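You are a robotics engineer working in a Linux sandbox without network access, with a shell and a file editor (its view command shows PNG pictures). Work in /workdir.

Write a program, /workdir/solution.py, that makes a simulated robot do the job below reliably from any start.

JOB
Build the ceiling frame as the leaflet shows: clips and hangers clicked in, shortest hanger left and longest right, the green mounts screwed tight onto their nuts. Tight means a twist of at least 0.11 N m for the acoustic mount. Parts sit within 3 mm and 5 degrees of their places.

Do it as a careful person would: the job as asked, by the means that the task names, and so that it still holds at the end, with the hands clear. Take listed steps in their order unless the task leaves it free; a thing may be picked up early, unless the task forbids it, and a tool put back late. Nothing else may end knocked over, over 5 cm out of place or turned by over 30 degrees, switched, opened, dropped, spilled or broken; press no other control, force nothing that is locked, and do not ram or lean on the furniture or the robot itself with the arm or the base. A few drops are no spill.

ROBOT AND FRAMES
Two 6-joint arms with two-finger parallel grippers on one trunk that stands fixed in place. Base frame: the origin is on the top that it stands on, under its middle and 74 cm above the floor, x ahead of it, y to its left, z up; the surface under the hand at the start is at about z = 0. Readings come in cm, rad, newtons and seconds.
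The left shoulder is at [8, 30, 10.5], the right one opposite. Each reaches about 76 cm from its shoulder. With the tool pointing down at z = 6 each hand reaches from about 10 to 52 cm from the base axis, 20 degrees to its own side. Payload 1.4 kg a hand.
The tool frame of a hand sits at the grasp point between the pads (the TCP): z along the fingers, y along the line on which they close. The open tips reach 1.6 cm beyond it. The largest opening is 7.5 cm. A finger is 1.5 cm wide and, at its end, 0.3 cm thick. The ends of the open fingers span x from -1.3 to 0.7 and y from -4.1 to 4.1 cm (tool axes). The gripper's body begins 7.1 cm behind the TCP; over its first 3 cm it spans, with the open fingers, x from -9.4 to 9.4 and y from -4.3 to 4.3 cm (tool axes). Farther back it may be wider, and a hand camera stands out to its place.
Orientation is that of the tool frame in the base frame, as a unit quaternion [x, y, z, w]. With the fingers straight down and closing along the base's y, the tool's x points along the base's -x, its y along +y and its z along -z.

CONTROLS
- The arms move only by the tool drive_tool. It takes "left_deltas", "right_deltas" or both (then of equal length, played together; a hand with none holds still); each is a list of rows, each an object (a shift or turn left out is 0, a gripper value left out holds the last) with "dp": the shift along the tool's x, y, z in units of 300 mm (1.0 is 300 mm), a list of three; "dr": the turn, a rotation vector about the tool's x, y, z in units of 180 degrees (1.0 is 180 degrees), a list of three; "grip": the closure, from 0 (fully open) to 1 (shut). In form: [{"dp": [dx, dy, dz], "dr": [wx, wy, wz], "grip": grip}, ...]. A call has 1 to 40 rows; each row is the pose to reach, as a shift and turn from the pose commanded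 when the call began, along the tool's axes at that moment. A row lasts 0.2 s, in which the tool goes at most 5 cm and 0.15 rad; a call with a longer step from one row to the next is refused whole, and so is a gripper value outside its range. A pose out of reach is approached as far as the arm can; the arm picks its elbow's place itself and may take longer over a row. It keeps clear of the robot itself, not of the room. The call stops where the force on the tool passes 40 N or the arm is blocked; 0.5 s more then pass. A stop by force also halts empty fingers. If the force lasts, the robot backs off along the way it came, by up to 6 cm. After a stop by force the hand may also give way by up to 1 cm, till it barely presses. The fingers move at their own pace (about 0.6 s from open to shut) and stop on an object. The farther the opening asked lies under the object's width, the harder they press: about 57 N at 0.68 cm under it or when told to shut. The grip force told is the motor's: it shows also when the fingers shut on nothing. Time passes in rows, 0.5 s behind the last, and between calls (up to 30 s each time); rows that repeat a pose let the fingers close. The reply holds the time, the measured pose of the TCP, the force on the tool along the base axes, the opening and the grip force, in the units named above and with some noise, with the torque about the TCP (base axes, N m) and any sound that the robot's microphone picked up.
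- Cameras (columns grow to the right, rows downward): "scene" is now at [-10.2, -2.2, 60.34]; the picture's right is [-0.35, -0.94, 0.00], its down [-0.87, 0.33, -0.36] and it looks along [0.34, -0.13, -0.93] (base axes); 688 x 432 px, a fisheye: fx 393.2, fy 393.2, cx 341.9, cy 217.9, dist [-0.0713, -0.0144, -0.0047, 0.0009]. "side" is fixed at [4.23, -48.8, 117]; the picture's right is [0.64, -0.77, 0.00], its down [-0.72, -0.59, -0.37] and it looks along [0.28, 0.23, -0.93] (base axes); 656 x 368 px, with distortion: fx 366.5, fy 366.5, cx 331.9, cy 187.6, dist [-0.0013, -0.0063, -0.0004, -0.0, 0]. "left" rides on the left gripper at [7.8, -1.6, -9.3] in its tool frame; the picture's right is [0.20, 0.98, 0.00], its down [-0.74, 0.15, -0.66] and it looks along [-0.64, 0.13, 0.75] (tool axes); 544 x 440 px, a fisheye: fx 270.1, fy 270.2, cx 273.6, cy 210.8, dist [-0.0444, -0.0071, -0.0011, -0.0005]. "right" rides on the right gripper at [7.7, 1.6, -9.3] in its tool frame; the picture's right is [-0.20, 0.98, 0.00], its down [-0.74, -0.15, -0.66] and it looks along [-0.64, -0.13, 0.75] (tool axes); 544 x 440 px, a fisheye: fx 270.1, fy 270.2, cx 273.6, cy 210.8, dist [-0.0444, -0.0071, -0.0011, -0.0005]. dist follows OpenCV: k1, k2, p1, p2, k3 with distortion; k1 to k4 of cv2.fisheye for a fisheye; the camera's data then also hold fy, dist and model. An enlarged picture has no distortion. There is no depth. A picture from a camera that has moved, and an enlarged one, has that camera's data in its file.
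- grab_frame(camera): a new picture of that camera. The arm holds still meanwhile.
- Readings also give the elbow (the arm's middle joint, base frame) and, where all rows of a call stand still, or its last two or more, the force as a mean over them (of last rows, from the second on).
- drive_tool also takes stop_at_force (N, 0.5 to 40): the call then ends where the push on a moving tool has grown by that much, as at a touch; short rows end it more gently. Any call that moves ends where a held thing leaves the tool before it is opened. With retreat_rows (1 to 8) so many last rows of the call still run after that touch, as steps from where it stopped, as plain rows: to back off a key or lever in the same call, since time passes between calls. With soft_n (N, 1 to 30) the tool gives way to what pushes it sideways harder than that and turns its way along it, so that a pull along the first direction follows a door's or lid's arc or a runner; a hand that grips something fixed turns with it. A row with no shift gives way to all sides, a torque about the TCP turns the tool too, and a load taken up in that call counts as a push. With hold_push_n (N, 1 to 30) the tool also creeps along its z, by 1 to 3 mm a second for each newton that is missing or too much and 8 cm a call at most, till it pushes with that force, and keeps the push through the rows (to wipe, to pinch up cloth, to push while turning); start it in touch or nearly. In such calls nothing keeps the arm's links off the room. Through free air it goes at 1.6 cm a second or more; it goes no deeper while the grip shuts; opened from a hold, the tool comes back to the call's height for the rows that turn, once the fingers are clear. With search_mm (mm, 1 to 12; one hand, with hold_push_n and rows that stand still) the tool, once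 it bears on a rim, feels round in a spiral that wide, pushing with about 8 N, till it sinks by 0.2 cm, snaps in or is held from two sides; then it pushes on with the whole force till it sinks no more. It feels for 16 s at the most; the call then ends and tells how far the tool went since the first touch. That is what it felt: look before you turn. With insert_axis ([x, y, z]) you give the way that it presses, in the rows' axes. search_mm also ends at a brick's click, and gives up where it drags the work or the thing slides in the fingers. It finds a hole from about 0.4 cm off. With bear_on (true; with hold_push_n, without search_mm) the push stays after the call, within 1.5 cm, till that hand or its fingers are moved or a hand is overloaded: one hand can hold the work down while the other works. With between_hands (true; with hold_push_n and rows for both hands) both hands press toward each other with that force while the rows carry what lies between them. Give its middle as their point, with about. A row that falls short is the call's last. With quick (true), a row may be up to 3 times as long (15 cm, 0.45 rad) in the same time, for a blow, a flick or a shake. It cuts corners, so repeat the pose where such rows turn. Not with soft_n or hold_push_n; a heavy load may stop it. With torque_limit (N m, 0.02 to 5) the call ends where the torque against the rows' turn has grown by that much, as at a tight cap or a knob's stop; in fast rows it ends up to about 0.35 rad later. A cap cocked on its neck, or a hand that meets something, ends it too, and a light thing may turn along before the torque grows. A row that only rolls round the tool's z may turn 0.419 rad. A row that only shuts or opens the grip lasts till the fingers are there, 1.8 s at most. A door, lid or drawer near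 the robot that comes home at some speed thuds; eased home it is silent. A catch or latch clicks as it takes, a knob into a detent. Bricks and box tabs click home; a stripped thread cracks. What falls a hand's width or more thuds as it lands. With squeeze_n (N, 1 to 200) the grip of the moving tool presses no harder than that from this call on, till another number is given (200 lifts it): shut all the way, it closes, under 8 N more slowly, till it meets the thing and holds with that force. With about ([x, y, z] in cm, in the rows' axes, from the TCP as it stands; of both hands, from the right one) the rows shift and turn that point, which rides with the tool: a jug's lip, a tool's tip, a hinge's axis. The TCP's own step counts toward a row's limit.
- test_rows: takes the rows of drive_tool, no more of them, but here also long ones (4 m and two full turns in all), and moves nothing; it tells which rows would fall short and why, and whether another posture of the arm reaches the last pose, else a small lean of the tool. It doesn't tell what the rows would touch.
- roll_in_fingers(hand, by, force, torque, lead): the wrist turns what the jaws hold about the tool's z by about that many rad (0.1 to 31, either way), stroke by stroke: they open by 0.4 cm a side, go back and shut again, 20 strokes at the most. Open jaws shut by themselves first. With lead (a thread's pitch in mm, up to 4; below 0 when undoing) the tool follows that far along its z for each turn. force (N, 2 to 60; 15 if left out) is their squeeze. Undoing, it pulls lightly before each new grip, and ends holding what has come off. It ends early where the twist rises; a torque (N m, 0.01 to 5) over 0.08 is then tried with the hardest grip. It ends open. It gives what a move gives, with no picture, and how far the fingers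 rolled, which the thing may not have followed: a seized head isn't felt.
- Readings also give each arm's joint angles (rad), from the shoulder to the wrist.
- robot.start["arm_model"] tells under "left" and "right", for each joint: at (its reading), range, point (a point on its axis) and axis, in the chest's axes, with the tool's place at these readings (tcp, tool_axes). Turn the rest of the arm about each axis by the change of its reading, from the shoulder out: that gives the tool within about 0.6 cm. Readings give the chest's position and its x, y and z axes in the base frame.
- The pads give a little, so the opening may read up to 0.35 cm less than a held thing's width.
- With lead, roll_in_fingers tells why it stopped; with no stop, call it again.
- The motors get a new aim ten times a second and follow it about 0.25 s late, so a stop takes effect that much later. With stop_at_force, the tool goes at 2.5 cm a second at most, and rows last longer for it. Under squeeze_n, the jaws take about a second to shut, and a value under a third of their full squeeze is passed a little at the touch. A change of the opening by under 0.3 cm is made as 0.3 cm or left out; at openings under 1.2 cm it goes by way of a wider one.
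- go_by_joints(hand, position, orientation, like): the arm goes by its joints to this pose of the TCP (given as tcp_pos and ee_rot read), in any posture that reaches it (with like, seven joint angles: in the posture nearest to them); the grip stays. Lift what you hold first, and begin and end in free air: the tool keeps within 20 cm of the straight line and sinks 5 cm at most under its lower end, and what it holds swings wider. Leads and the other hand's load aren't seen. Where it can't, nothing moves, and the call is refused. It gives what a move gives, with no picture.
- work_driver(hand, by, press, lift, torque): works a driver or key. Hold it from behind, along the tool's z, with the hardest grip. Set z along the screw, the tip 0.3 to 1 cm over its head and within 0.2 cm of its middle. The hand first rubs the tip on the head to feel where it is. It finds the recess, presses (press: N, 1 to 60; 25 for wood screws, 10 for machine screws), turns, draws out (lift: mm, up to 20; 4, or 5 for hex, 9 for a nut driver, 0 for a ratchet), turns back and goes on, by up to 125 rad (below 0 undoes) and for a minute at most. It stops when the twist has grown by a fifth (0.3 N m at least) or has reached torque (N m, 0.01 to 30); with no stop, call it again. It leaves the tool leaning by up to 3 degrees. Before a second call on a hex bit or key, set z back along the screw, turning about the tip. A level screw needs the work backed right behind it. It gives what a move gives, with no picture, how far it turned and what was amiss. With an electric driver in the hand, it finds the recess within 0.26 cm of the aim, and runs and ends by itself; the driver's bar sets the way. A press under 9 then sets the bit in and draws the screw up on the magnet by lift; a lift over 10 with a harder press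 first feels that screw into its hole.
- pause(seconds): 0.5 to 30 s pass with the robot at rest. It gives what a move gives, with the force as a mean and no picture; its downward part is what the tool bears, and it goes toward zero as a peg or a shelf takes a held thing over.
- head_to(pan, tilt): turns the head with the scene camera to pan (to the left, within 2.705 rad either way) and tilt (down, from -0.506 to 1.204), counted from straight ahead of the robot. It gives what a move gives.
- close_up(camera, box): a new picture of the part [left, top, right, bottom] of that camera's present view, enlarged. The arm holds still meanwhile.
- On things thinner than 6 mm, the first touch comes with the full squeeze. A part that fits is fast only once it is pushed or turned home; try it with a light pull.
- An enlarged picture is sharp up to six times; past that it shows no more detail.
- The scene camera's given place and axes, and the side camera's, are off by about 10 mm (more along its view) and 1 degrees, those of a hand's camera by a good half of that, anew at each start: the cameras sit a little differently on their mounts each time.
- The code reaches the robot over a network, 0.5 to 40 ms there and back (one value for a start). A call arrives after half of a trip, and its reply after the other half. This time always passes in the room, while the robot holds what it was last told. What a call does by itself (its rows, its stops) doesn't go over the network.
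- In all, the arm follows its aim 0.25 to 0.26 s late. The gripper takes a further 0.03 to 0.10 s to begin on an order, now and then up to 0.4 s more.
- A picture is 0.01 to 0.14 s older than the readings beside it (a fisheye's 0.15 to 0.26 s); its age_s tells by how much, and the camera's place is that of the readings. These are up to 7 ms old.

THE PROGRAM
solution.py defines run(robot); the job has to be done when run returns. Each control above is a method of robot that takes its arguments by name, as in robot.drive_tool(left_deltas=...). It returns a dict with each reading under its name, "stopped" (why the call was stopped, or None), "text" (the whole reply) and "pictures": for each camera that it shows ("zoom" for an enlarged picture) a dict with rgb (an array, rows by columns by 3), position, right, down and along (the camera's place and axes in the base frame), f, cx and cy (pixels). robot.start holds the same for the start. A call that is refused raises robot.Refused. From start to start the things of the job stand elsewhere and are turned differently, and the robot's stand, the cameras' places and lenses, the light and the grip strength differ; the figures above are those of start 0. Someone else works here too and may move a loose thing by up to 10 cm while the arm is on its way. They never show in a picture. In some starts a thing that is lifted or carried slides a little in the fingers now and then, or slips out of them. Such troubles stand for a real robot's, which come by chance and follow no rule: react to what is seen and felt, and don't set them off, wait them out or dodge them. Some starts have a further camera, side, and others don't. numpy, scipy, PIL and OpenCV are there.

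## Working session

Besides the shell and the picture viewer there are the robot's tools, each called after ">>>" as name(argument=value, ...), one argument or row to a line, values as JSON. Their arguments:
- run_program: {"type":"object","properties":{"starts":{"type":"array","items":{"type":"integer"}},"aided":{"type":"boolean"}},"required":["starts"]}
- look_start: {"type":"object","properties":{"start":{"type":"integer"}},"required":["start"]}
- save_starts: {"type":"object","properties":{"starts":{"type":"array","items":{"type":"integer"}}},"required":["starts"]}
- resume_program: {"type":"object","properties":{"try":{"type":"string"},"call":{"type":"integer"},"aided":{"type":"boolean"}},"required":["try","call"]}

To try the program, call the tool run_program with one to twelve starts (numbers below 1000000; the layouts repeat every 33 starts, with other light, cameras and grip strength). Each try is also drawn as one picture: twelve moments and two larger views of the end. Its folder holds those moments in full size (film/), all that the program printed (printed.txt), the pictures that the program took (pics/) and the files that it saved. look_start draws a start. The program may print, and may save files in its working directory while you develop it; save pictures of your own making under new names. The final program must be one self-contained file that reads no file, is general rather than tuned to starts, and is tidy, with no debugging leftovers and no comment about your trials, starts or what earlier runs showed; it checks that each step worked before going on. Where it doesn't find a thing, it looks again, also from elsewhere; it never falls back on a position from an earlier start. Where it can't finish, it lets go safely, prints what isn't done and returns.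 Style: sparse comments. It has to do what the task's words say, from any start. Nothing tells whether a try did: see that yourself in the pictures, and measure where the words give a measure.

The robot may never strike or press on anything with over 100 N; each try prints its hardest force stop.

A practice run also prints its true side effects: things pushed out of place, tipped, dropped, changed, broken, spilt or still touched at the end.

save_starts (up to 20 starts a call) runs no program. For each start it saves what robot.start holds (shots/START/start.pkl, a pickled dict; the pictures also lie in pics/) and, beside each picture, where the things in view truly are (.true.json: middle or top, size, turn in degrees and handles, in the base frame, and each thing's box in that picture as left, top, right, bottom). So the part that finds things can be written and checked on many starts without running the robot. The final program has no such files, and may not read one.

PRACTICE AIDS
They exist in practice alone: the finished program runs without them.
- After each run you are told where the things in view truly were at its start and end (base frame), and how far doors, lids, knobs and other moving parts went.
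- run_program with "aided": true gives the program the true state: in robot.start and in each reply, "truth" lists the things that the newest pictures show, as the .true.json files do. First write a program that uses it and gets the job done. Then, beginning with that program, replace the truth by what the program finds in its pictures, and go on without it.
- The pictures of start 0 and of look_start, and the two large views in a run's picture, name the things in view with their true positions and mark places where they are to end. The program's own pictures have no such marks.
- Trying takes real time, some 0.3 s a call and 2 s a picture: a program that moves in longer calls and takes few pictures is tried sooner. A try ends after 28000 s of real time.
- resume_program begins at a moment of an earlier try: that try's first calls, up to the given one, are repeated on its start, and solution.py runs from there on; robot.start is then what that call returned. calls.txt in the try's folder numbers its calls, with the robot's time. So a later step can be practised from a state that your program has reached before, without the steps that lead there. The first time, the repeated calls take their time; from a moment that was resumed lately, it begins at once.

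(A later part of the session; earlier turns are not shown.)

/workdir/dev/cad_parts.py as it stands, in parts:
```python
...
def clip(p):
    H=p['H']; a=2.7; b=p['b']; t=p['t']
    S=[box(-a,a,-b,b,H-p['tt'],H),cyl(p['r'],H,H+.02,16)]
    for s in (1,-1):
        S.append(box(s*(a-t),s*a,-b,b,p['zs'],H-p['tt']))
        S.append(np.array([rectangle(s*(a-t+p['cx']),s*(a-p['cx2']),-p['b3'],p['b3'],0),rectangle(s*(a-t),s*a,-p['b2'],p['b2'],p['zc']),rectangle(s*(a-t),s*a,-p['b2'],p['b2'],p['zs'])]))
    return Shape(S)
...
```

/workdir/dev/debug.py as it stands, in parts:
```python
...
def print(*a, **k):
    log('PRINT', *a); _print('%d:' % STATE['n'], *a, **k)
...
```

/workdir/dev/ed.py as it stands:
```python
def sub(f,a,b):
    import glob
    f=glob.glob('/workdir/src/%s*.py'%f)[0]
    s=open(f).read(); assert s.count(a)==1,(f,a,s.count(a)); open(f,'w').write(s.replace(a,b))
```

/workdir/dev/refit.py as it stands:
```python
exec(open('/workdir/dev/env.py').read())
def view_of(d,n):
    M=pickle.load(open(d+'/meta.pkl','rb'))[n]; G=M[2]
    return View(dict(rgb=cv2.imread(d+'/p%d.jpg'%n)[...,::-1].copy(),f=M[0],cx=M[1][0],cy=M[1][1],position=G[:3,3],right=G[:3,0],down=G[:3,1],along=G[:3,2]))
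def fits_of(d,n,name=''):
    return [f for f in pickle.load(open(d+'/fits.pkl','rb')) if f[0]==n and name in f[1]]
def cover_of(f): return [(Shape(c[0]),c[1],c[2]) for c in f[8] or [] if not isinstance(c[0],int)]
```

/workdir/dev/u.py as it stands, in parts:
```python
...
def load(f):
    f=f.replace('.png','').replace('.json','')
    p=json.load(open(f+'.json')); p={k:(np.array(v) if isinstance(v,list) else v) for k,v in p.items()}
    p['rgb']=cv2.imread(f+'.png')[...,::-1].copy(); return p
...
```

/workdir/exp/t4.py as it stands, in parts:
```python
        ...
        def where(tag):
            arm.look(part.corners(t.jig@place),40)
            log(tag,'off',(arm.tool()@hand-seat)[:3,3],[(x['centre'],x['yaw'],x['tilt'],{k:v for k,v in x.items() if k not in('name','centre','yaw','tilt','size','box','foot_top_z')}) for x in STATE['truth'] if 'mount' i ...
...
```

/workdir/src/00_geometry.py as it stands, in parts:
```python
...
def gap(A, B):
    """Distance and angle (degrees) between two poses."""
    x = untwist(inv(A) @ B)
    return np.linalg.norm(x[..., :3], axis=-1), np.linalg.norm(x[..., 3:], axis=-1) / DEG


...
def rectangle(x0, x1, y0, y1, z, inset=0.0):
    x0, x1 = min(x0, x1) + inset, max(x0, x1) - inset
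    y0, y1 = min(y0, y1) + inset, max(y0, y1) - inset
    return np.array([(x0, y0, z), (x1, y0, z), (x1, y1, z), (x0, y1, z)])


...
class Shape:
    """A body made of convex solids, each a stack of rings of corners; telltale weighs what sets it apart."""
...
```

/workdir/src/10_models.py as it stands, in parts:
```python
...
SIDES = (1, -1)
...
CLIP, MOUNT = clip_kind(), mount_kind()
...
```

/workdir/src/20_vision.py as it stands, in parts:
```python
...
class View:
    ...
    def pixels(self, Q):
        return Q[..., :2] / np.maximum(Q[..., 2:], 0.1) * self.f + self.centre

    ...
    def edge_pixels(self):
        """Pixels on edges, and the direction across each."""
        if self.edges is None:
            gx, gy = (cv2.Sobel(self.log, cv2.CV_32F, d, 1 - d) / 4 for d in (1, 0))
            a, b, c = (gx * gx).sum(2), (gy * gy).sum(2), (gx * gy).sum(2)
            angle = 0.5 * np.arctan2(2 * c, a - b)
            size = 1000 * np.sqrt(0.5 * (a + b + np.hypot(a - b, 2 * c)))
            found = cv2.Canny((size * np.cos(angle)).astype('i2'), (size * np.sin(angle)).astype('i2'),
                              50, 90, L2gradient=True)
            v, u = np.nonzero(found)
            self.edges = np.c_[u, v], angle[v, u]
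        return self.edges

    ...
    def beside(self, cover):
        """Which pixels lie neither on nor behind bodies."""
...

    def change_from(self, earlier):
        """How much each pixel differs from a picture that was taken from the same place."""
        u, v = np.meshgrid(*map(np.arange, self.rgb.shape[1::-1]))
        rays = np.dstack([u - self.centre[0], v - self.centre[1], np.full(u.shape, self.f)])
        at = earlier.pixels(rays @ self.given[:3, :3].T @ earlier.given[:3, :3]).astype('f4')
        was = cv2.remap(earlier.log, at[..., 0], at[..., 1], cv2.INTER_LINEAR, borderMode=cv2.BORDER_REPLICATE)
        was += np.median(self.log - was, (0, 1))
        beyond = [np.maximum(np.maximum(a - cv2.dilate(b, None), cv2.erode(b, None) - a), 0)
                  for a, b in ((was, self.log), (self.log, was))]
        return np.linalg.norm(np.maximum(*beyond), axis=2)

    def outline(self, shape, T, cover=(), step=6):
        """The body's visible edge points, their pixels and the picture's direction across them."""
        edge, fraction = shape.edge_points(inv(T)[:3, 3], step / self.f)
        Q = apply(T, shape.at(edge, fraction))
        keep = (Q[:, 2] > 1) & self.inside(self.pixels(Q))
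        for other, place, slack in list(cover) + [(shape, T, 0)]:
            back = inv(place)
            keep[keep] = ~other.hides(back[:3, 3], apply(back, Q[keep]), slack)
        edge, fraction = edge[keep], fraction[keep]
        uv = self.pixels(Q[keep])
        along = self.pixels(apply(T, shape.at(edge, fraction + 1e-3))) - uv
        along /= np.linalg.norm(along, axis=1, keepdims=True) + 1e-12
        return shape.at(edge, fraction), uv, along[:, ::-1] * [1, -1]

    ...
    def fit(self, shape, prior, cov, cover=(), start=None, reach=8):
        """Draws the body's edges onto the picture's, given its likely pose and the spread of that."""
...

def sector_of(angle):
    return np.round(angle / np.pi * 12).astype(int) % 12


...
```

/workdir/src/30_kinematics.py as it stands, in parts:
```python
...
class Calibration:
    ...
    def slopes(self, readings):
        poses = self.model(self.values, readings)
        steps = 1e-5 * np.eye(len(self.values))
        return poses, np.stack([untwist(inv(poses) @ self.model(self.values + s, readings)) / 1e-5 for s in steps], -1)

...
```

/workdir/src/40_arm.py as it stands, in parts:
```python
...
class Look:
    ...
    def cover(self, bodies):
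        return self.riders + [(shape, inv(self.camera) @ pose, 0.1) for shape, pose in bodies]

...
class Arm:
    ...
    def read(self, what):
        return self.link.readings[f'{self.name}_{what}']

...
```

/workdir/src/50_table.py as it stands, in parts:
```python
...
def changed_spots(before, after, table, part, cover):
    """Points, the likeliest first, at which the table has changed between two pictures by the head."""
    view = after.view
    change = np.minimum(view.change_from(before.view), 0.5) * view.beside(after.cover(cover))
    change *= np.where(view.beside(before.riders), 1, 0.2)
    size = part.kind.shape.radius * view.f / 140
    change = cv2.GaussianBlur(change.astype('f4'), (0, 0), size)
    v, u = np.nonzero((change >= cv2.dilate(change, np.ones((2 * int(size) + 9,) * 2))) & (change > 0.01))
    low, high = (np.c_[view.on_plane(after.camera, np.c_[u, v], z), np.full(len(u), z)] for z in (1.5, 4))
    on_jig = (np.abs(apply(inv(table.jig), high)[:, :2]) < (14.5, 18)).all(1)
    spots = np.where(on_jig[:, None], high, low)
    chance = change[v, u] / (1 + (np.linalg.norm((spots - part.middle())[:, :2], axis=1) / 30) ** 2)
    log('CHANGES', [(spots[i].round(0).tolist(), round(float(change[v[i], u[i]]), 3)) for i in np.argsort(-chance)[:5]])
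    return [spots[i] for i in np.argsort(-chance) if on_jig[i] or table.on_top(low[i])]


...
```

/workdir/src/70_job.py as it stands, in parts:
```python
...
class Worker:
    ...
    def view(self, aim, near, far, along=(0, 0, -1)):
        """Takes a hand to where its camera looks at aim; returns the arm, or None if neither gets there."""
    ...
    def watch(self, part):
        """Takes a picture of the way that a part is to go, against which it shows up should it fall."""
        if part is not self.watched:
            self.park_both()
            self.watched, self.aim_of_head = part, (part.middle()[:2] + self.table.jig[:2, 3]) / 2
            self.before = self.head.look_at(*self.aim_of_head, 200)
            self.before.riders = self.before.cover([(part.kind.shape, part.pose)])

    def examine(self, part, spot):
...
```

View /workdir/out/m.png

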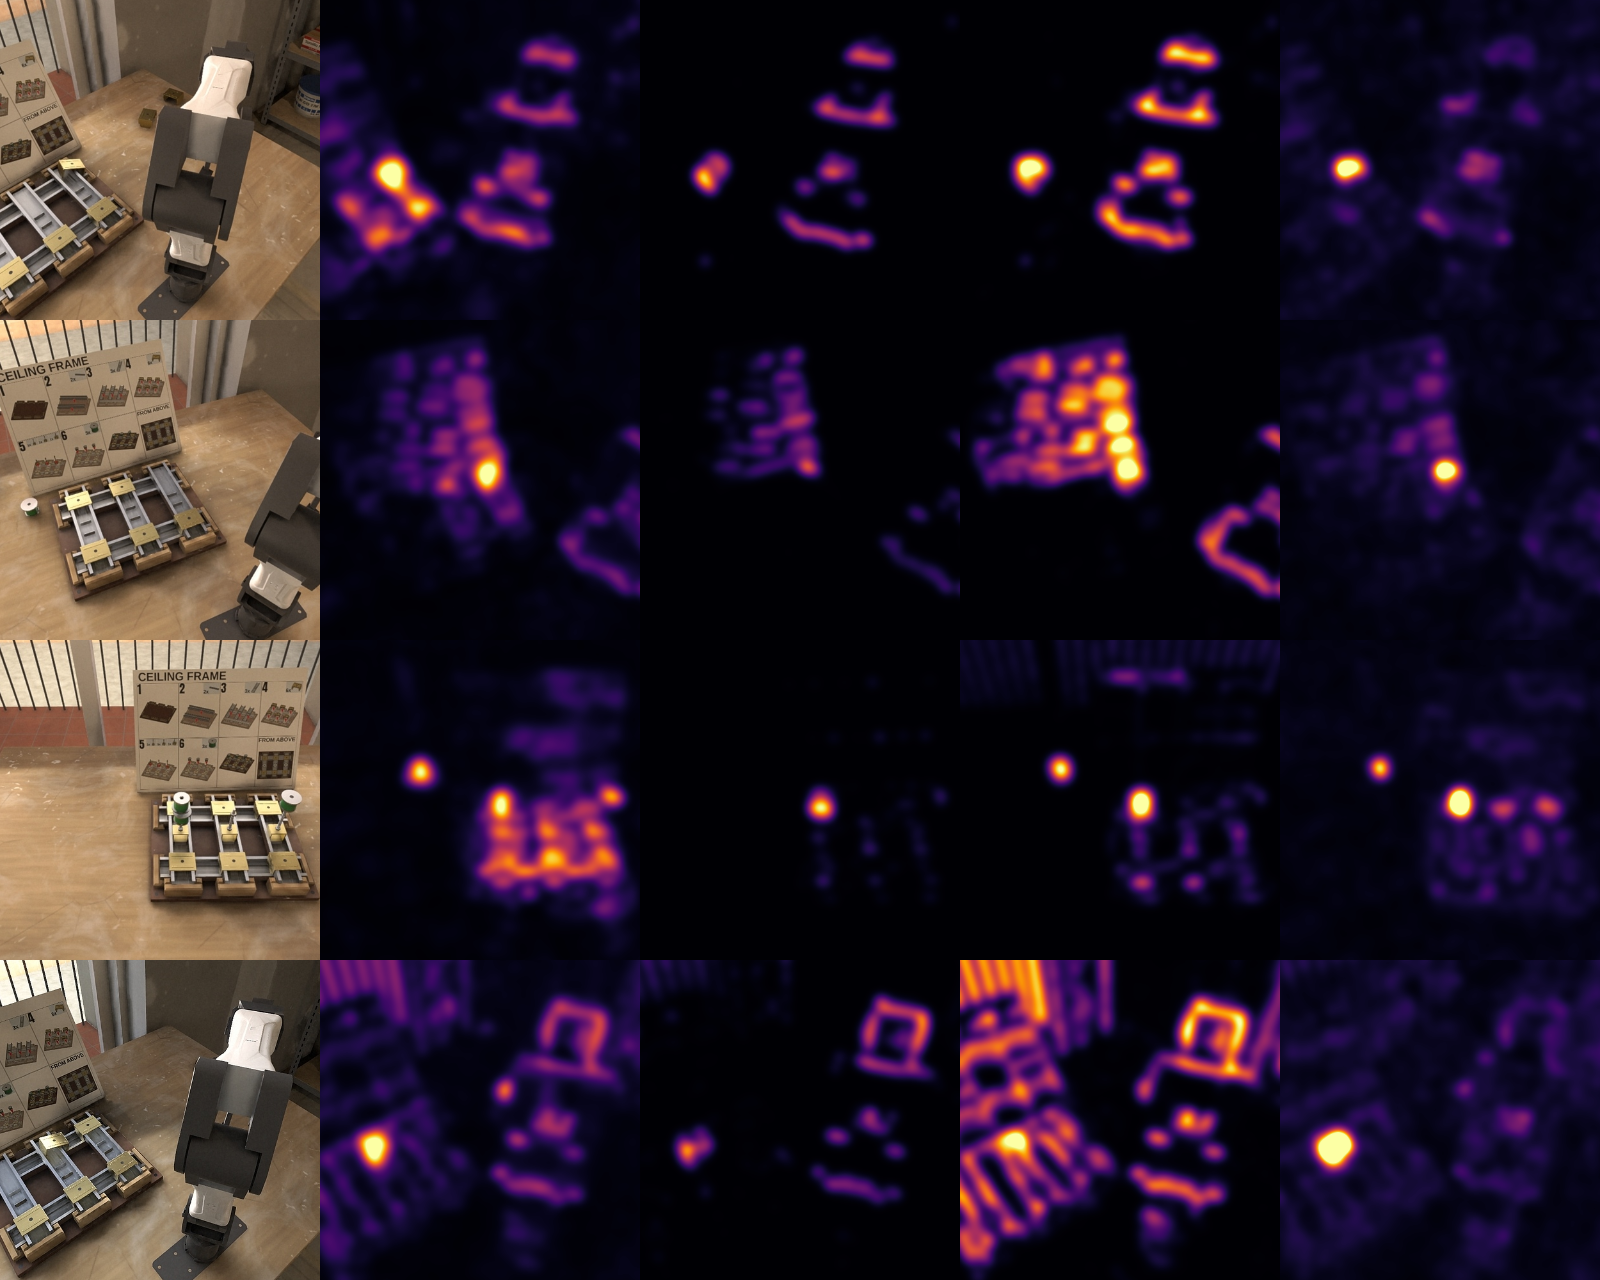

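```bash
cd /workdir && python3 - <<'EOF'
import sys; sys.path.insert(0,'dev')
from ed import sub
s=open('src/20_vision.py').read()
a=s.index('    def change_from'); b=s.index('    def outline')
s=s[:a]+'''    def novelty(self, earlier):
        """How much of an edge each pixel is on that an earlier picture from the same place does not have."""
        u, v = np.meshgrid(*map(np.arange, self.rgb.shape[1::-1]))
        rays = np.dstack([u - self.centre[0], v - self.centre[1], np.full(u.shape, self.f)])
        at = earlier.pixels(rays @ self.given[:3, :3].T @ earlier.given[:3, :3]).astype('f4')
        was = cv2.remap(earlier.log, at[..., 0], at[..., 1], cv2.INTER_LINEAR, borderMode=cv2.BORDER_REPLICATE)
        old, new = (np.linalg.norm(np.dstack(slopes(image)), axis=2) for image in (was, self.log))
        return np.clip(new - 1.5 * cv2.dilate(old, None) - 0.04, 0, 0.3)

'''+s[b:]
s=s.replace("gx, gy = (cv2.Sobel(self.log, cv2.CV_32F, d, 1 - d) / 4 for d in (1, 0))","gx, gy = slopes(self.log)")
s=s.replace('''def sector_of(angle):''','''def slopes(image):
    return [cv2.Sobel(image, cv2.CV_32F, d, 1 - d) / 4 for d in (1, 0)]


def sector_of(angle):''')
open('src/20_vision.py','w').write(s)
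sub('50','''    change = np.minimum(view.change_from(before.view), 0.5) * view.beside(after.cover(cover))
    change *= np.where(view.beside(before.riders), 1, 0.2)
''','''    change = view.novelty(before.view) * view.beside(after.cover(cover))
''')
sub('50','(change > 0.01))','(change > 0.002))')
sub('70','''            self.before.riders = self.before.cover([(part.kind.shape, part.pose)])
''','')
EOF
cat > /tmp/ribtest.py <<'EOF'
exec(open('/workdir/dev/refit.py').read())
rib=Shape(CLIP.shape.solids+[np.array([rectangle(-2.23,2.23,1.14*s,1.52*s,3.07),rectangle(-2.23,2.23,1.14*s,1.52*s,3.12,0.03)]) for s in SIDES])
rng=np.random.default_rng(0)
for d in ('runs/044_start23','runs/042_start55','runs/042_start37','runs/042_start54'):
    A=[f for f in pickle.load(open(d+'/fits.pkl','rb')) if f[1]=='clip' and f[2]>0.36]
    for cam in (0,1):
        F=[f for f in A if (f[8] is None)==cam]; F=[F[i] for i in rng.permutation(len(F))[:25]]; R=[]
        for f in F:
            v=view_of(d,f[0]); a=v.fit(CLIP.shape,f[4],f[5],cover_of(f),f[6]); b=v.fit(rib,f[4],f[5],cover_of(f),f[6])
            R.append((a.score,b.score,*gap(a.pose,b.pose)))
        R=np.array(R); print(d,cam,len(R),R.mean(0),R.min(0)[:2],R.max(0)[2:])
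EOF
python3 /tmp/ribtest.py
```

```text
runs/044_start23 0 25 [0.65 0.59 0.03 0.3 ] [0.48 0.47] [0.13 0.92]
runs/044_start23 1 10 [0.37 0.35 0.01 0.09] [0.29 0.29] [0.03 0.29]
runs/042_start55 0 25 [0.6  0.56 0.02 0.26] [0.37 0.37] [0.35 3.22]
runs/042_start55 1 3 [0.55 0.48 0.02 0.1 ] [0.54 0.41] [0.03 0.14]
runs/042_start37 0 25 [0.63 0.56 0.03 0.32] [0.53 0.4 ] [0.13 0.82]
runs/042_start37 1 2 [0.51 0.48 0.   0.03] [0.48 0.45] [0.   0.04]
runs/042_start54 0 25 [0.62 0.57 0.02 0.25] [0.48 0.45] [0.06 0.89]
runs/042_start54 1 4 [0.45 0.38 0.01 0.07] [0.36 0.2 ] [0.01 0.13]
```

```bash
cd /workdir; wc -l src/*.py; ls; ls dev exp; cat src/00_geometry.py src/10_models.py
```

```text
   193 src/00_geometry.py
   202 src/10_models.py
   274 src/20_vision.py
    91 src/30_kinematics.py
   289 src/40_arm.py
   276 src/50_table.py
   218 src/60_planning.py
   245 src/70_job.py
   338 src/80_skills.py
  2126 total
dev
exp
out
pics
runs
shots
solution.py
src
start0
dev:
build.py
cad.py
cad_board.py
cad_board2.py
cad_f.py
cad_f2.py
cad_f3.py
cad_parts.py
cal1.py
cal2.py
cal3.py
cmp.py
debug.py
drops.py
ed.py
env.py
fits.py
geo0.py
gone.sh
leaf.py
lg.sh
mon.sh
mont.py
rect_f.py
refit.py
sim.py
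t_chg.py
t_diff.py
t_exam.py
t_fall.py
t_looks.py
t_plan.py
t_snatch.py
t_spot.py
t_survey.py
t_why.py
u.py

exp:
base0.py
collect1.py
drop.py
gather.py
ik.py
t1.py
t10.py
t11.py
t12.py
t13.py
t2.py
t3.py
t4.py
t5.py
t6.py
t7.py
t8.py
t9.py
which.py
"""Builds the ceiling frame: channels, clips, hangers and mounts, in the leaflet's order.

Lengths are in cm. Poses are 4x4 matrices; twists are (shift, rotation vector).
"""
import itertools

import cv2
import numpy as np
from scipy.spatial.transform import Rotation

DEG = np.pi / 180


class Trouble(Exception):
    """A step did not work."""


class Blocked(Trouble):
    """The hand has met something on its way."""


class Lost(Trouble):
    """A part is no longer where it was known to be."""

    def __init__(self, part):
        super().__init__(f'the {part.kind.name} is gone')
        part.lost = True


# ---------------------------------------------------------------- geometry

def shift(x=0.0, y=0.0, z=0.0):
    T = np.eye(4)
    T[:3, 3] = x, y, z
    return T


def turn(axis, angle):
    """Rotation about x, y or z by an angle, or by an array of angles."""
    i = 'xyz'.index(axis)
    j, k = (i + 1) % 3, (i + 2) % 3
    T = np.zeros(np.shape(angle) + (4, 4))
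    T[..., i, i] = T[..., 3, 3] = 1
    T[..., j, j] = T[..., k, k] = np.cos(angle)
    T[..., k, j] = np.sin(angle)
    T[..., j, k] = -T[..., k, j]
    return T


def inv(T):
    out = np.zeros_like(T)
    out[..., :3, :3] = np.swapaxes(T[..., :3, :3], -1, -2)
    out[..., :3, 3:] = -out[..., :3, :3] @ T[..., :3, 3:]
    out[..., 3, 3] = 1
    return out


def apply(T, points):
    return np.asarray(points) @ np.swapaxes(T[..., :3, :3], -1, -2) + T[..., None, :3, 3]


def twist(x):
    x = np.asarray(x, float)
    T = np.zeros(x.shape[:-1] + (4, 4))
    T[..., :3, :3] = Rotation.from_rotvec(x[..., 3:]).as_matrix()
    T[..., :3, 3] = x[..., :3]
    T[..., 3, 3] = 1
    return T


def untwist(T):
    return np.concatenate([T[..., :3, 3], Rotation.from_matrix(T[..., :3, :3]).as_rotvec()], -1)


def adjoint(T):
    """Takes a small twist in the frame T to the frame that T is given in."""
    R = T[:3, :3]
    return np.block([[R, np.cross(T[:3, 3], R.T).T], [np.zeros((3, 3)), R]])


def moved(cov, T):
    A = adjoint(T)
    return A @ cov @ A.T


def spread(shifts, degrees):
    """Covariance of a twist."""
    return np.diag(np.r_[np.broadcast_to(shifts, 3), np.broadcast_to(degrees, 3) * DEG] ** 2)


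def gap(A, B):
    """Distance and angle (degrees) between two poses."""
    x = untwist(inv(A) @ B)
    return np.linalg.norm(x[..., :3], axis=-1), np.linalg.norm(x[..., 3:], axis=-1) / DEG


def heading(T):
    return np.arctan2(T[1, 0] - T[0, 1], T[0, 0] + T[1, 1])


def flat(x, y, yaw):
    return shift(x, y) @ turn('z', yaw)


def rectangle(x0, x1, y0, y1, z, inset=0.0):
    x0, x1 = min(x0, x1) + inset, max(x0, x1) - inset
    y0, y1 = min(y0, y1) + inset, max(y0, y1) - inset
    return np.array([(x0, y0, z), (x1, y0, z), (x1, y1, z), (x0, y1, z)])


def circle(r, z, n=24):
    a = np.arange(n) * 2 * np.pi / n
    return np.c_[r * np.cos(a), r * np.sin(a), np.full(n, z)]


def box(x0, x1, y0, y1, z0, z1):
    return np.array([rectangle(x0, x1, y0, y1, z0), rectangle(x0, x1, y0, y1, z1)])


def cylinder(r, z0, z1, n=24):
    return np.array([circle(r, z0, n), circle(r, z1, n)])


class Shape:
    """A body made of convex solids, each a stack of rings of corners; telltale weighs what sets it apart."""

    def __init__(self, solids, telltale=lambda x, y, z: np.isfinite(x)):
        self.solids, self.telltale = solids, telltale
        starts, ends, faces1, faces2, planes = [], [], [], [], []
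        for S in solids:
            rings, n, _ = S.shape
            nxt = np.roll(S, -1, 1)
            sides = np.cross(nxt[1:] - S[:-1], S[1:] - nxt[:-1]).reshape(-1, 3)
            caps = [np.cross(S[i] - S[i].mean(0), nxt[i] - S[i].mean(0)).sum(0) for i in (0, -1)]
            normals = np.vstack([sides, caps])
            at = np.vstack([S[:-1].reshape(-1, 3), S[0, 0], S[-1, 0]])
            normals /= np.linalg.norm(normals, axis=1, keepdims=True)
            normals *= np.sign(((at - S.mean((0, 1))) * normals).sum(1))[:, None]
            planes.append(np.c_[normals, (normals * at).sum(1)])
            sides = normals[:-2].reshape(rings - 1, n, 3)
            bands = np.concatenate([np.tile(normals[-2], (1, n, 1)), sides, np.tile(normals[-1], (1, n, 1))])
            starts += [S, S[:-1]]
            ends += [nxt, S[1:]]
            faces1 += [bands[:-1], sides]
            faces2 += [bands[1:], np.roll(sides, 1, 1)]
        self.starts, self.ends, self.faces1, self.faces2 = (
            np.vstack([a.reshape(-1, 3) for a in group]) for group in (starts, ends, faces1, faces2))
        self.smooth = (self.faces1 * self.faces2).sum(1) > 0.93
        self.planes = np.vstack(planes)
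        self.first = np.cumsum([0] + [len(p) for p in planes[:-1]])
        self.low, self.high = self.starts.min(0), self.starts.max(0)
        self.middle = (self.low + self.high) / 2
        self.radius = np.linalg.norm(self.high - self.middle)

    def emphasis(self, points):
        """Weights that give the telltale points up to half of the say."""
        marks = self.telltale(*points.T)
        return np.where(marks, marks * np.clip((marks == 0).sum() / (marks.sum() + 1), 1, 10), 1)

    def placed(self, T):
        return [apply(T, S) for S in self.solids]

    def distance(self, points):
        """No more than the distance from each point to the body; below 0 inside it."""
        return np.maximum.reduceat(points @ self.planes[:, :3].T - self.planes[:, 3], self.first, -1).min(-1)

    def hides(self, eye, points, slack=0.0):
        """Which points lie behind the body, grown by slack, as seen from eye."""
        rays = points - eye
        length = np.linalg.norm(rays, axis=1)
        hidden = np.linalg.norm(np.cross(rays, self.middle - eye), axis=1) < (self.radius + slack) * length
        if hidden.any():
            rate = (self.planes[:, :3] @ rays[hidden].T).astype('f4') + np.float32(1e-9)
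            t = (self.planes[:, 3:] - self.planes[:, :3] @ eye[:, None] + slack - 0.004).astype('f4') / rate
            enter = np.maximum.reduceat(np.where(rate < 0, t, 0), self.first)
            leave = np.minimum.reduceat(np.where(rate < 0, 9, t), self.first)
            hidden[hidden] = (enter < np.minimum(leave, 1 - 0.03 / length[hidden])).any(0)
        return hidden

    def edge_points(self, eye, step):
        """Edge numbers and fractions along them of points that face eye, about step rad apart."""
        sight = eye - (self.starts + self.ends) / 2
        far = np.linalg.norm(sight, axis=1)
        sight /= far[:, None]
        c1, c2 = (self.faces1 * sight).sum(1), (self.faces2 * sight).sum(1)
        shown = np.where(self.smooth, c1 * c2 < 0, np.maximum(c1, c2) > 0.05)
        n = np.linalg.norm(np.cross(self.ends - self.starts, sight), axis=1) / far / step
        n = np.where(shown & (n > 0.3), np.clip(n, 1, 150), 0).astype(int)
        edge = np.repeat(np.arange(len(n)), n)
        return edge, (np.arange(len(edge)) - np.repeat(np.cumsum(n) - n, n) + 0.5) / n[edge]

    def at(self, edge, fraction):
        return self.starts[edge] + fraction[:, None] * (self.ends[edge] - self.starts[edge])
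# ---------------------------------------------------------------- the things

SIDES = (1, -1)
ROWS = (10.5, 0.0, -10.5)
COLUMNS = (7.2, -7.2)
UPRIGHT, DOWN = np.eye(4), turn('y', np.pi)


def jig_shape():
    def block(x0, x1, y0, y1, top):
        return np.array([rectangle(x0, x1, y0, y1, 1.2), rectangle(x0, x1, y0, y1, top - 0.3),
                         rectangle(x0, x1, y0, y1, top, 0.3)])

    def pocket(end, top):
        return Shape([block(end, end + 1.34, -3.71, 3.71, top)]
                     + [block(end - 1.26, end, 2.41 * s, 3.71 * s, top) for s in SIDES])

    solids = [box(-13.5, 13.5, -17, 17, 0, 1.2)]
    for s in SIDES:
        for y in ROWS:
            solids += pocket(11.56, 4.1).placed(flat(0, y, (1 - s) * np.pi / 2))
        for x in COLUMNS:
            solids += pocket(15.06, 2.3).placed(flat(x, 0, s * np.pi / 2))
        solids += [cylinder(0.37, 1.2, 1.22, 16) + [12.3 * s, 15.8 * t, 0] for t in SIDES]
    return Shape(solids)


def channel_shape(length, tabs):
    a = length / 2
    solids = [box(-a, a, -2.35, 2.35, 0, 0.08)]
    for s in SIDES:
        solids += [box(-a, a, 2.27 * s, 2.35 * s, 0.08, 1.72), box(-a, a, 1.75 * s, 2.35 * s, 1.72, 1.8)]
        if tabs:
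            solids.append(np.array([rectangle(x * s, 1.68 * s, -1.2, 1.2, z)
                                    for x, z in ((1.35, 0.08), (1.35, 0.45), (1.6, 0.75))]))
    return Shape(solids, lambda x, y, z: (np.abs(x) > a - 0.01) | (np.abs(y) < 1.3))


def clip_shape():
    solids = [box(-2.7, 2.7, -2.11, 2.11, 2.84, 3.07), cylinder(0.36, 3.07, 3.09, 16)]
    for s in SIDES:
        solids.append(box(2.45 * s, 2.7 * s, -2.11, 2.11, 1.1, 2.84))
        solids.append(np.array([rectangle(2.45 * s, 2.7 * s, -y, y, z)
                                for y, z in ((1.27, 0), (1.715, 0.42), (1.715, 1.1))]))
    return Shape(solids)


def hanger_shape(length):
    return Shape([np.array([rectangle(-1.3, 1.3, -1.7, 1.7, 0, 0.36), rectangle(-1.3, 1.3, -1.7, 1.7, 0.4)]),
                  box(-1.3, 1.3, 1.46, 1.7, 0.4, 2.82), box(-1.3, 1.3, -1.46, -1.7, 0.4, 2.82),
                  box(-1.3, 1.3, -1.7, 1.7, 2.82, 3.08), cylinder(0.575, 3.08, 3.58, 6),
                  cylinder(0.575, length - 1.57, length - 1.07, 6),
                  np.array([circle(0.27, 3.58), circle(0.27, length - 0.12), circle(0.19, length)])],
                 lambda x, y, z: (z > 4) * (1 + ((z > length - 0.13) | (np.hypot(x, y) > 0.4))))


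def mount_shape():
    return Shape([cylinder(1.58, 0, 0.3), cylinder(1.45, 0.3, 2.6), cylinder(1.9, 2.6, 2.9),
                  cylinder(0.38, 2.9, 2.92, 16)])


def finger_shape(opening):
    def ring(z, thick, side):
        u = (1.6 - z) / 6.4
        back, inner = -0.7 - 5.8 * u, -0.05 + 0.36 * u
        corners = ((0.6, inner), (back, inner), (back, (inner + thick) / 2), (0.6, thick))
        return [(x, side * (opening / 2 + y), z) for x, y in corners]

    levels = ((1.6, 0.27), (-1.02, 0.736), (-4.8, 2.33))
    return Shape([np.array([ring(*a, s), ring(*b, s)]) for s in SIDES for a, b in zip(levels, levels[1:])])


def hand_balls(opening, side):
    """The gripper and its camera as balls (x, y, z, radius) in the tool frame."""
    finger = [(0.45, 1.45, 0.16), (-0.6, 1.45, 0.16), (0.35, 0.4, 0.27), (-1.55, 0.4, 0.25), (0.25, -1, 0.4),
              (-1.3, -1, 0.35), (-2.7, -1, 0.3), (-0.2, -2.8, 0.8), (-2.2, -2.8, 0.65), (-4.1, -2.8, 0.5),
              (-0.6, -5, 1.25), (-3.2, -5, 1.0), (-5.9, -5, 0.8), (-8.3, -5.8, 1.0)]
    return np.array([(x, s * (opening / 2 + r), z, r) for x, z, r in finger for s in SIDES]
                    + [(x, y, -8.6, 2.0) for x in (-1.2, -7.6) for y in (-3.2, 0, 3.2)]
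                    + [(-4.4, 0, -12, 3.6), (3.5, -0.8 * side, -12.5, 1.6), (8.4, -1.7 * side, -9.8, 2.3)])


class Grasp:
    """A tool pose in a part's frame. A final one serves to fit the part, a rough one only to shift it."""

    def __init__(self, pose, width, final, price):
        self.pose, self.width, self.final, self.price = pose, width, final, price
        self.rough = price >= 2


def pinches(point, width, headings, leans, depth, final=(), price=0.0, cants=(0,), tilt=UPRIGHT):
    """Grasps with the middle of the fingertips depth past point; a positive lean lowers the camera."""
    return [Grasp(shift(*point) @ inv(tilt) @ turn('z', h * DEG) @ turn('x', cant * DEG) @ turn('y', -lean * DEG)
                  @ DOWN @ shift(z=depth - 1.6), width, lean in final, price + abs(cant) / 20)
            for h in headings for lean in leans for cant in cants]


class Kind:
    """A sort of part. Its odd rests and grasps are for when it has fallen; least is the score of a true sighting."""

    def __init__(self, name, shape, least, entry, symmetry, tilts, grasps, spans, odd_tilts=(), odd_grasps=(),
                 boxes=None):
        self.name, self.shape, self.least, self.entry, self.spans = name, shape, least, entry, spans
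        self.alike = turn('z', np.arange(symmetry) * 2 * np.pi / symmetry)
        self.rests = [self.rest(tilt) for tilt in tilts]
        self.all_rests = self.rests + [self.rest(tilt) for tilt in odd_tilts]
        self.grasps, self.all_grasps = grasps, grasps + list(odd_grasps)
        self.boxes = np.array(boxes or [(shape.low, shape.high)], float)
        self.family = [self]
        balls = []
        for low, high in self.boxes:
            r = min((high - low).min() / 2, 1.0)
            grid = [np.linspace(a + r, b - r, int(np.ceil((b - a - 2 * r) / 2.5)) + 1) for a, b in zip(low, high)]
            balls += [(*p, r) for p in itertools.product(*grid)]
        self.balls = np.array(balls)

    def rest(self, tilt):
        """The pose in which the part, turned so, lies on the table with its middle over the origin."""
        middle = apply(tilt, [self.shape.middle])[0]
        return shift(-middle[0], -middle[1], -apply(tilt, self.shape.starts)[:, 2].min()) @ tilt

    def jolt(self, random, far):
        """A random turn about the part's middle that moves its ends by about far."""
        half = self.shape.high - self.shape.middle
        angles = np.minimum(far / np.sqrt(half @ half - half ** 2), 0.45) * random.normal(size=3)
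        return shift(*self.shape.middle) @ twist(np.r_[0, 0, 0, angles]) @ shift(*-self.shape.middle)


def channel_kind(name, length):
    grasps = []
    for lean, s in itertools.product(range(-24, 41, 8), SIDES):
        height, way = 0.7 + 0.6 * abs(np.sin(lean * DEG)), ([90 - 90 * s], [lean], 0)
        for x in (0, 3, -3, 6, -6):
            grasps += pinches((x - 0.9 * s, 0, height), 4.7, *way, final=[lean], price=abs(x) / 4)
        for x, y in itertools.product((3.5, -3.5), (2.05, -2.05)):
            grasps += pinches((x - 0.9 * s, y, height + 0.1), 0.6, *way, price=2)
    spans = [(shift(x, 0, 1.1), 4.7) for x in range(-9, 10, 3)]
    return Kind(name, channel_shape(length, length < 25), 0.42, 1.1, 2, [UPRIGHT], grasps, spans)


def clip_kind():
    grasps = pinches((0, 0, 2.1), 5.4, (90, 270), range(-36, 55, 6), 0.5, final=range(-30, 43))
    grasps += pinches((0, 0, 2.95), 4.2, (0, 180), range(-36, 61, 6), 0.7)
    grasps += pinches((0, 0, 2.4), 5.4, (70, 90, 110, 250, 270, 290), (40, 46, 52), 0.5, price=2, cants=CANTS)
    odd = pinches((0, 0, 1.8), 5.4, (90, 270), range(60, 320, 8), 0.5, price=0.3)
    for s in SIDES:
        odd += pinches((2.57 * s, 0, 1.7), 4.2, (0, 180), range(0, 360, 8), 0.5, price=0.5)
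    spans = [(shift(0, y, z) @ turn('z', np.pi / 2), 5.4) for y in (-1.2, 0, 1.2) for z in (1.2, 2.3)]
    spans += [(shift(x, 0, z), 4.2) for x, z in ((0, 2.95), (1.5, 2.95), (2.57, 2.6), (2.57, 1.6))]
    return Kind('clip', clip_shape(), 0.44, 2.9, 2, [UPRIGHT], grasps, spans,
                [DOWN, turn('x', np.pi / 2), turn('y', np.pi / 2)], odd)


def hanger_kind(name, length, droop, hold, width):
    lying, on_wall = turn('y', (90 + droop) * DEG), turn('y', (90 + 1.45 * droop) * DEG) @ turn('z', np.pi / 2)
    grasps = pinches((0, 0, length - 1.3), 1.0, (0, 180), range(-30, 43, 6), 0.6, final=range(-30, 43))
    grasps += pinches((0, 0, hold), width, (0, 180), range(52, 141, 8), 0.4)
    grasps += pinches((-0.4, 0, 1.8), 3.4, (0, 180), range(-24, 49, 8), 0.4, price=2, tilt=lying)
    grasps += pinches((-0.9, 0, 1.6), 4.0, [h for h in range(0, 360, 30) if h % 180], range(16, 49, 8), 0.4,
                      price=3, tilt=lying)
    odd = pinches((0, 0, hold), width, (60, 90, 120, 240, 270, 300), range(4, 141, 8), 0.4, price=0.3)
    odd += pinches((0, 0, 1.7), 3.4, (0, 180), range(48, 313, 12), 0.4, price=0.6)
    odd += pinches((0, 0, 2.9), 2.6, (90, 270), [*range(48, 133, 12), *range(228, 313, 12)], 0.4, price=0.6)
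    boxes = [((-1.3, -1.7, 0), (1.3, 1.7, 3.1)), ((-0.5, -0.5, 3.1), (0.5, 0.5, length))]
    spans = [(shift(z=z), 3.4) for z in (1, 2.2)] + [(shift(z=z) @ turn('z', np.pi / 2), 2.6) for z in (0.3, 2.9)]
    spans += [(shift(z=z) @ turn('z', a * DEG), 0.6) for z in (4.6, length - 2.5) for a in range(0, 180, 45)]
    return Kind(name, hanger_shape(length), 0.34, 1.75, 2, [lying, UPRIGHT], grasps, spans, [on_wall], odd, boxes)


def mount_kind():
    grasps = pinches((0, 0, 2.75), 3.8, range(0, 360, 15), range(0, 57, 8), 0.8, final=range(41))
    grasps += pinches((0, 0, 2.5), 3.8, range(0, 360, 8), (46, 52), 0.7, price=2, cants=CANTS)
    odd = pinches((0, 0, 2.75), 3.8, (0, 180), [*range(64, 137, 8), *range(-136, -23, 8)], 0.6, price=0.3)
    odd += pinches((0, 0, 0.15), 3.16, range(0, 360, 15), range(-180, -123, 8), 0.6, price=0.3)
    odd += pinches((0, 0, 0.15), 3.16, range(0, 360, 15), (132, 140, 148), 0.6, price=0.3)
    spans = [(shift(z=z), width) for z, width in ((0.15, 3.16), (1.4, 2.9), (2.75, 3.8))]
    spans += [(shift(0.7, 0, 1.45) @ turn('x', np.pi / 2), 2.9)]
    return Kind('mount', mount_shape(), 0.42, 1.0, 24, [UPRIGHT], grasps, spans, [DOWN, turn('y', 83 * DEG)], odd)


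CANTS = (0, 20, -20)
CHANNELS = LONG, SHORT = channel_kind('long channel', 30), channel_kind('short channel', 23)
CLIP, MOUNT = clip_kind(), mount_kind()
HANGERS = [hanger_kind('short hanger', 7.5, 0, 6.2, 1.0), hanger_kind('medium hanger', 9.5, 0, 8.2, 1.0),
           hanger_kind('long hanger', 11.5, 6, 7.0, 0.58)]
LONG.family = SHORT.family = CHANNELS
HANGERS[0].family = HANGERS[1].family = HANGERS[2].family = HANGERS
JIG = jig_shape()
LEAFLET = Shape([box(0, 0.3, -21.15, 21.15, 0, 30.2)])

# The head's pole and the arms' bases as boxes, and the balls round a hand that the robot keeps off them
STAND = [(shift(), (-4.4, -4.4, 0), (4.4, 4.4, 7.4), 0),
         (shift(0.6, 0, 9) @ turn('y', -20 * DEG), (-2, -2.1, 0), (2, 2.1, 60), 0),
         *[(shift(6, 30 * s), (-3.5, -y, 0), (3.5, y, z), 0) for s in SIDES for y, z in ((10.9, 7), (3.5, 13.3))]]
GUARD = np.array([(-3.95, 0, -7.15, 7.4), (8.3, -1.85, -11.3, 2), (-0.35, 3.5, -0.5, 2), (-0.35, -3.5, -0.5, 2)])

# The places in the jig's frame, step by step
STEPS = [[(LONG, shift(x, 0, 1.2) @ turn('z', np.pi / 2)) for x in COLUMNS],
         [(SHORT, shift(0, y, 3.0)) for y in ROWS],
         [(CLIP, shift(x, y, 1.9) @ turn('z', np.pi / 2)) for x in COLUMNS for y in ROWS],
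         *[[(kind, shift(0, y, 3.08))] for kind, y in zip(HANGERS, ROWS)],
         [(MOUNT, shift(0, y, 2.01 + kind.shape.high[2])) for kind, y in zip(HANGERS, ROWS)]]
```

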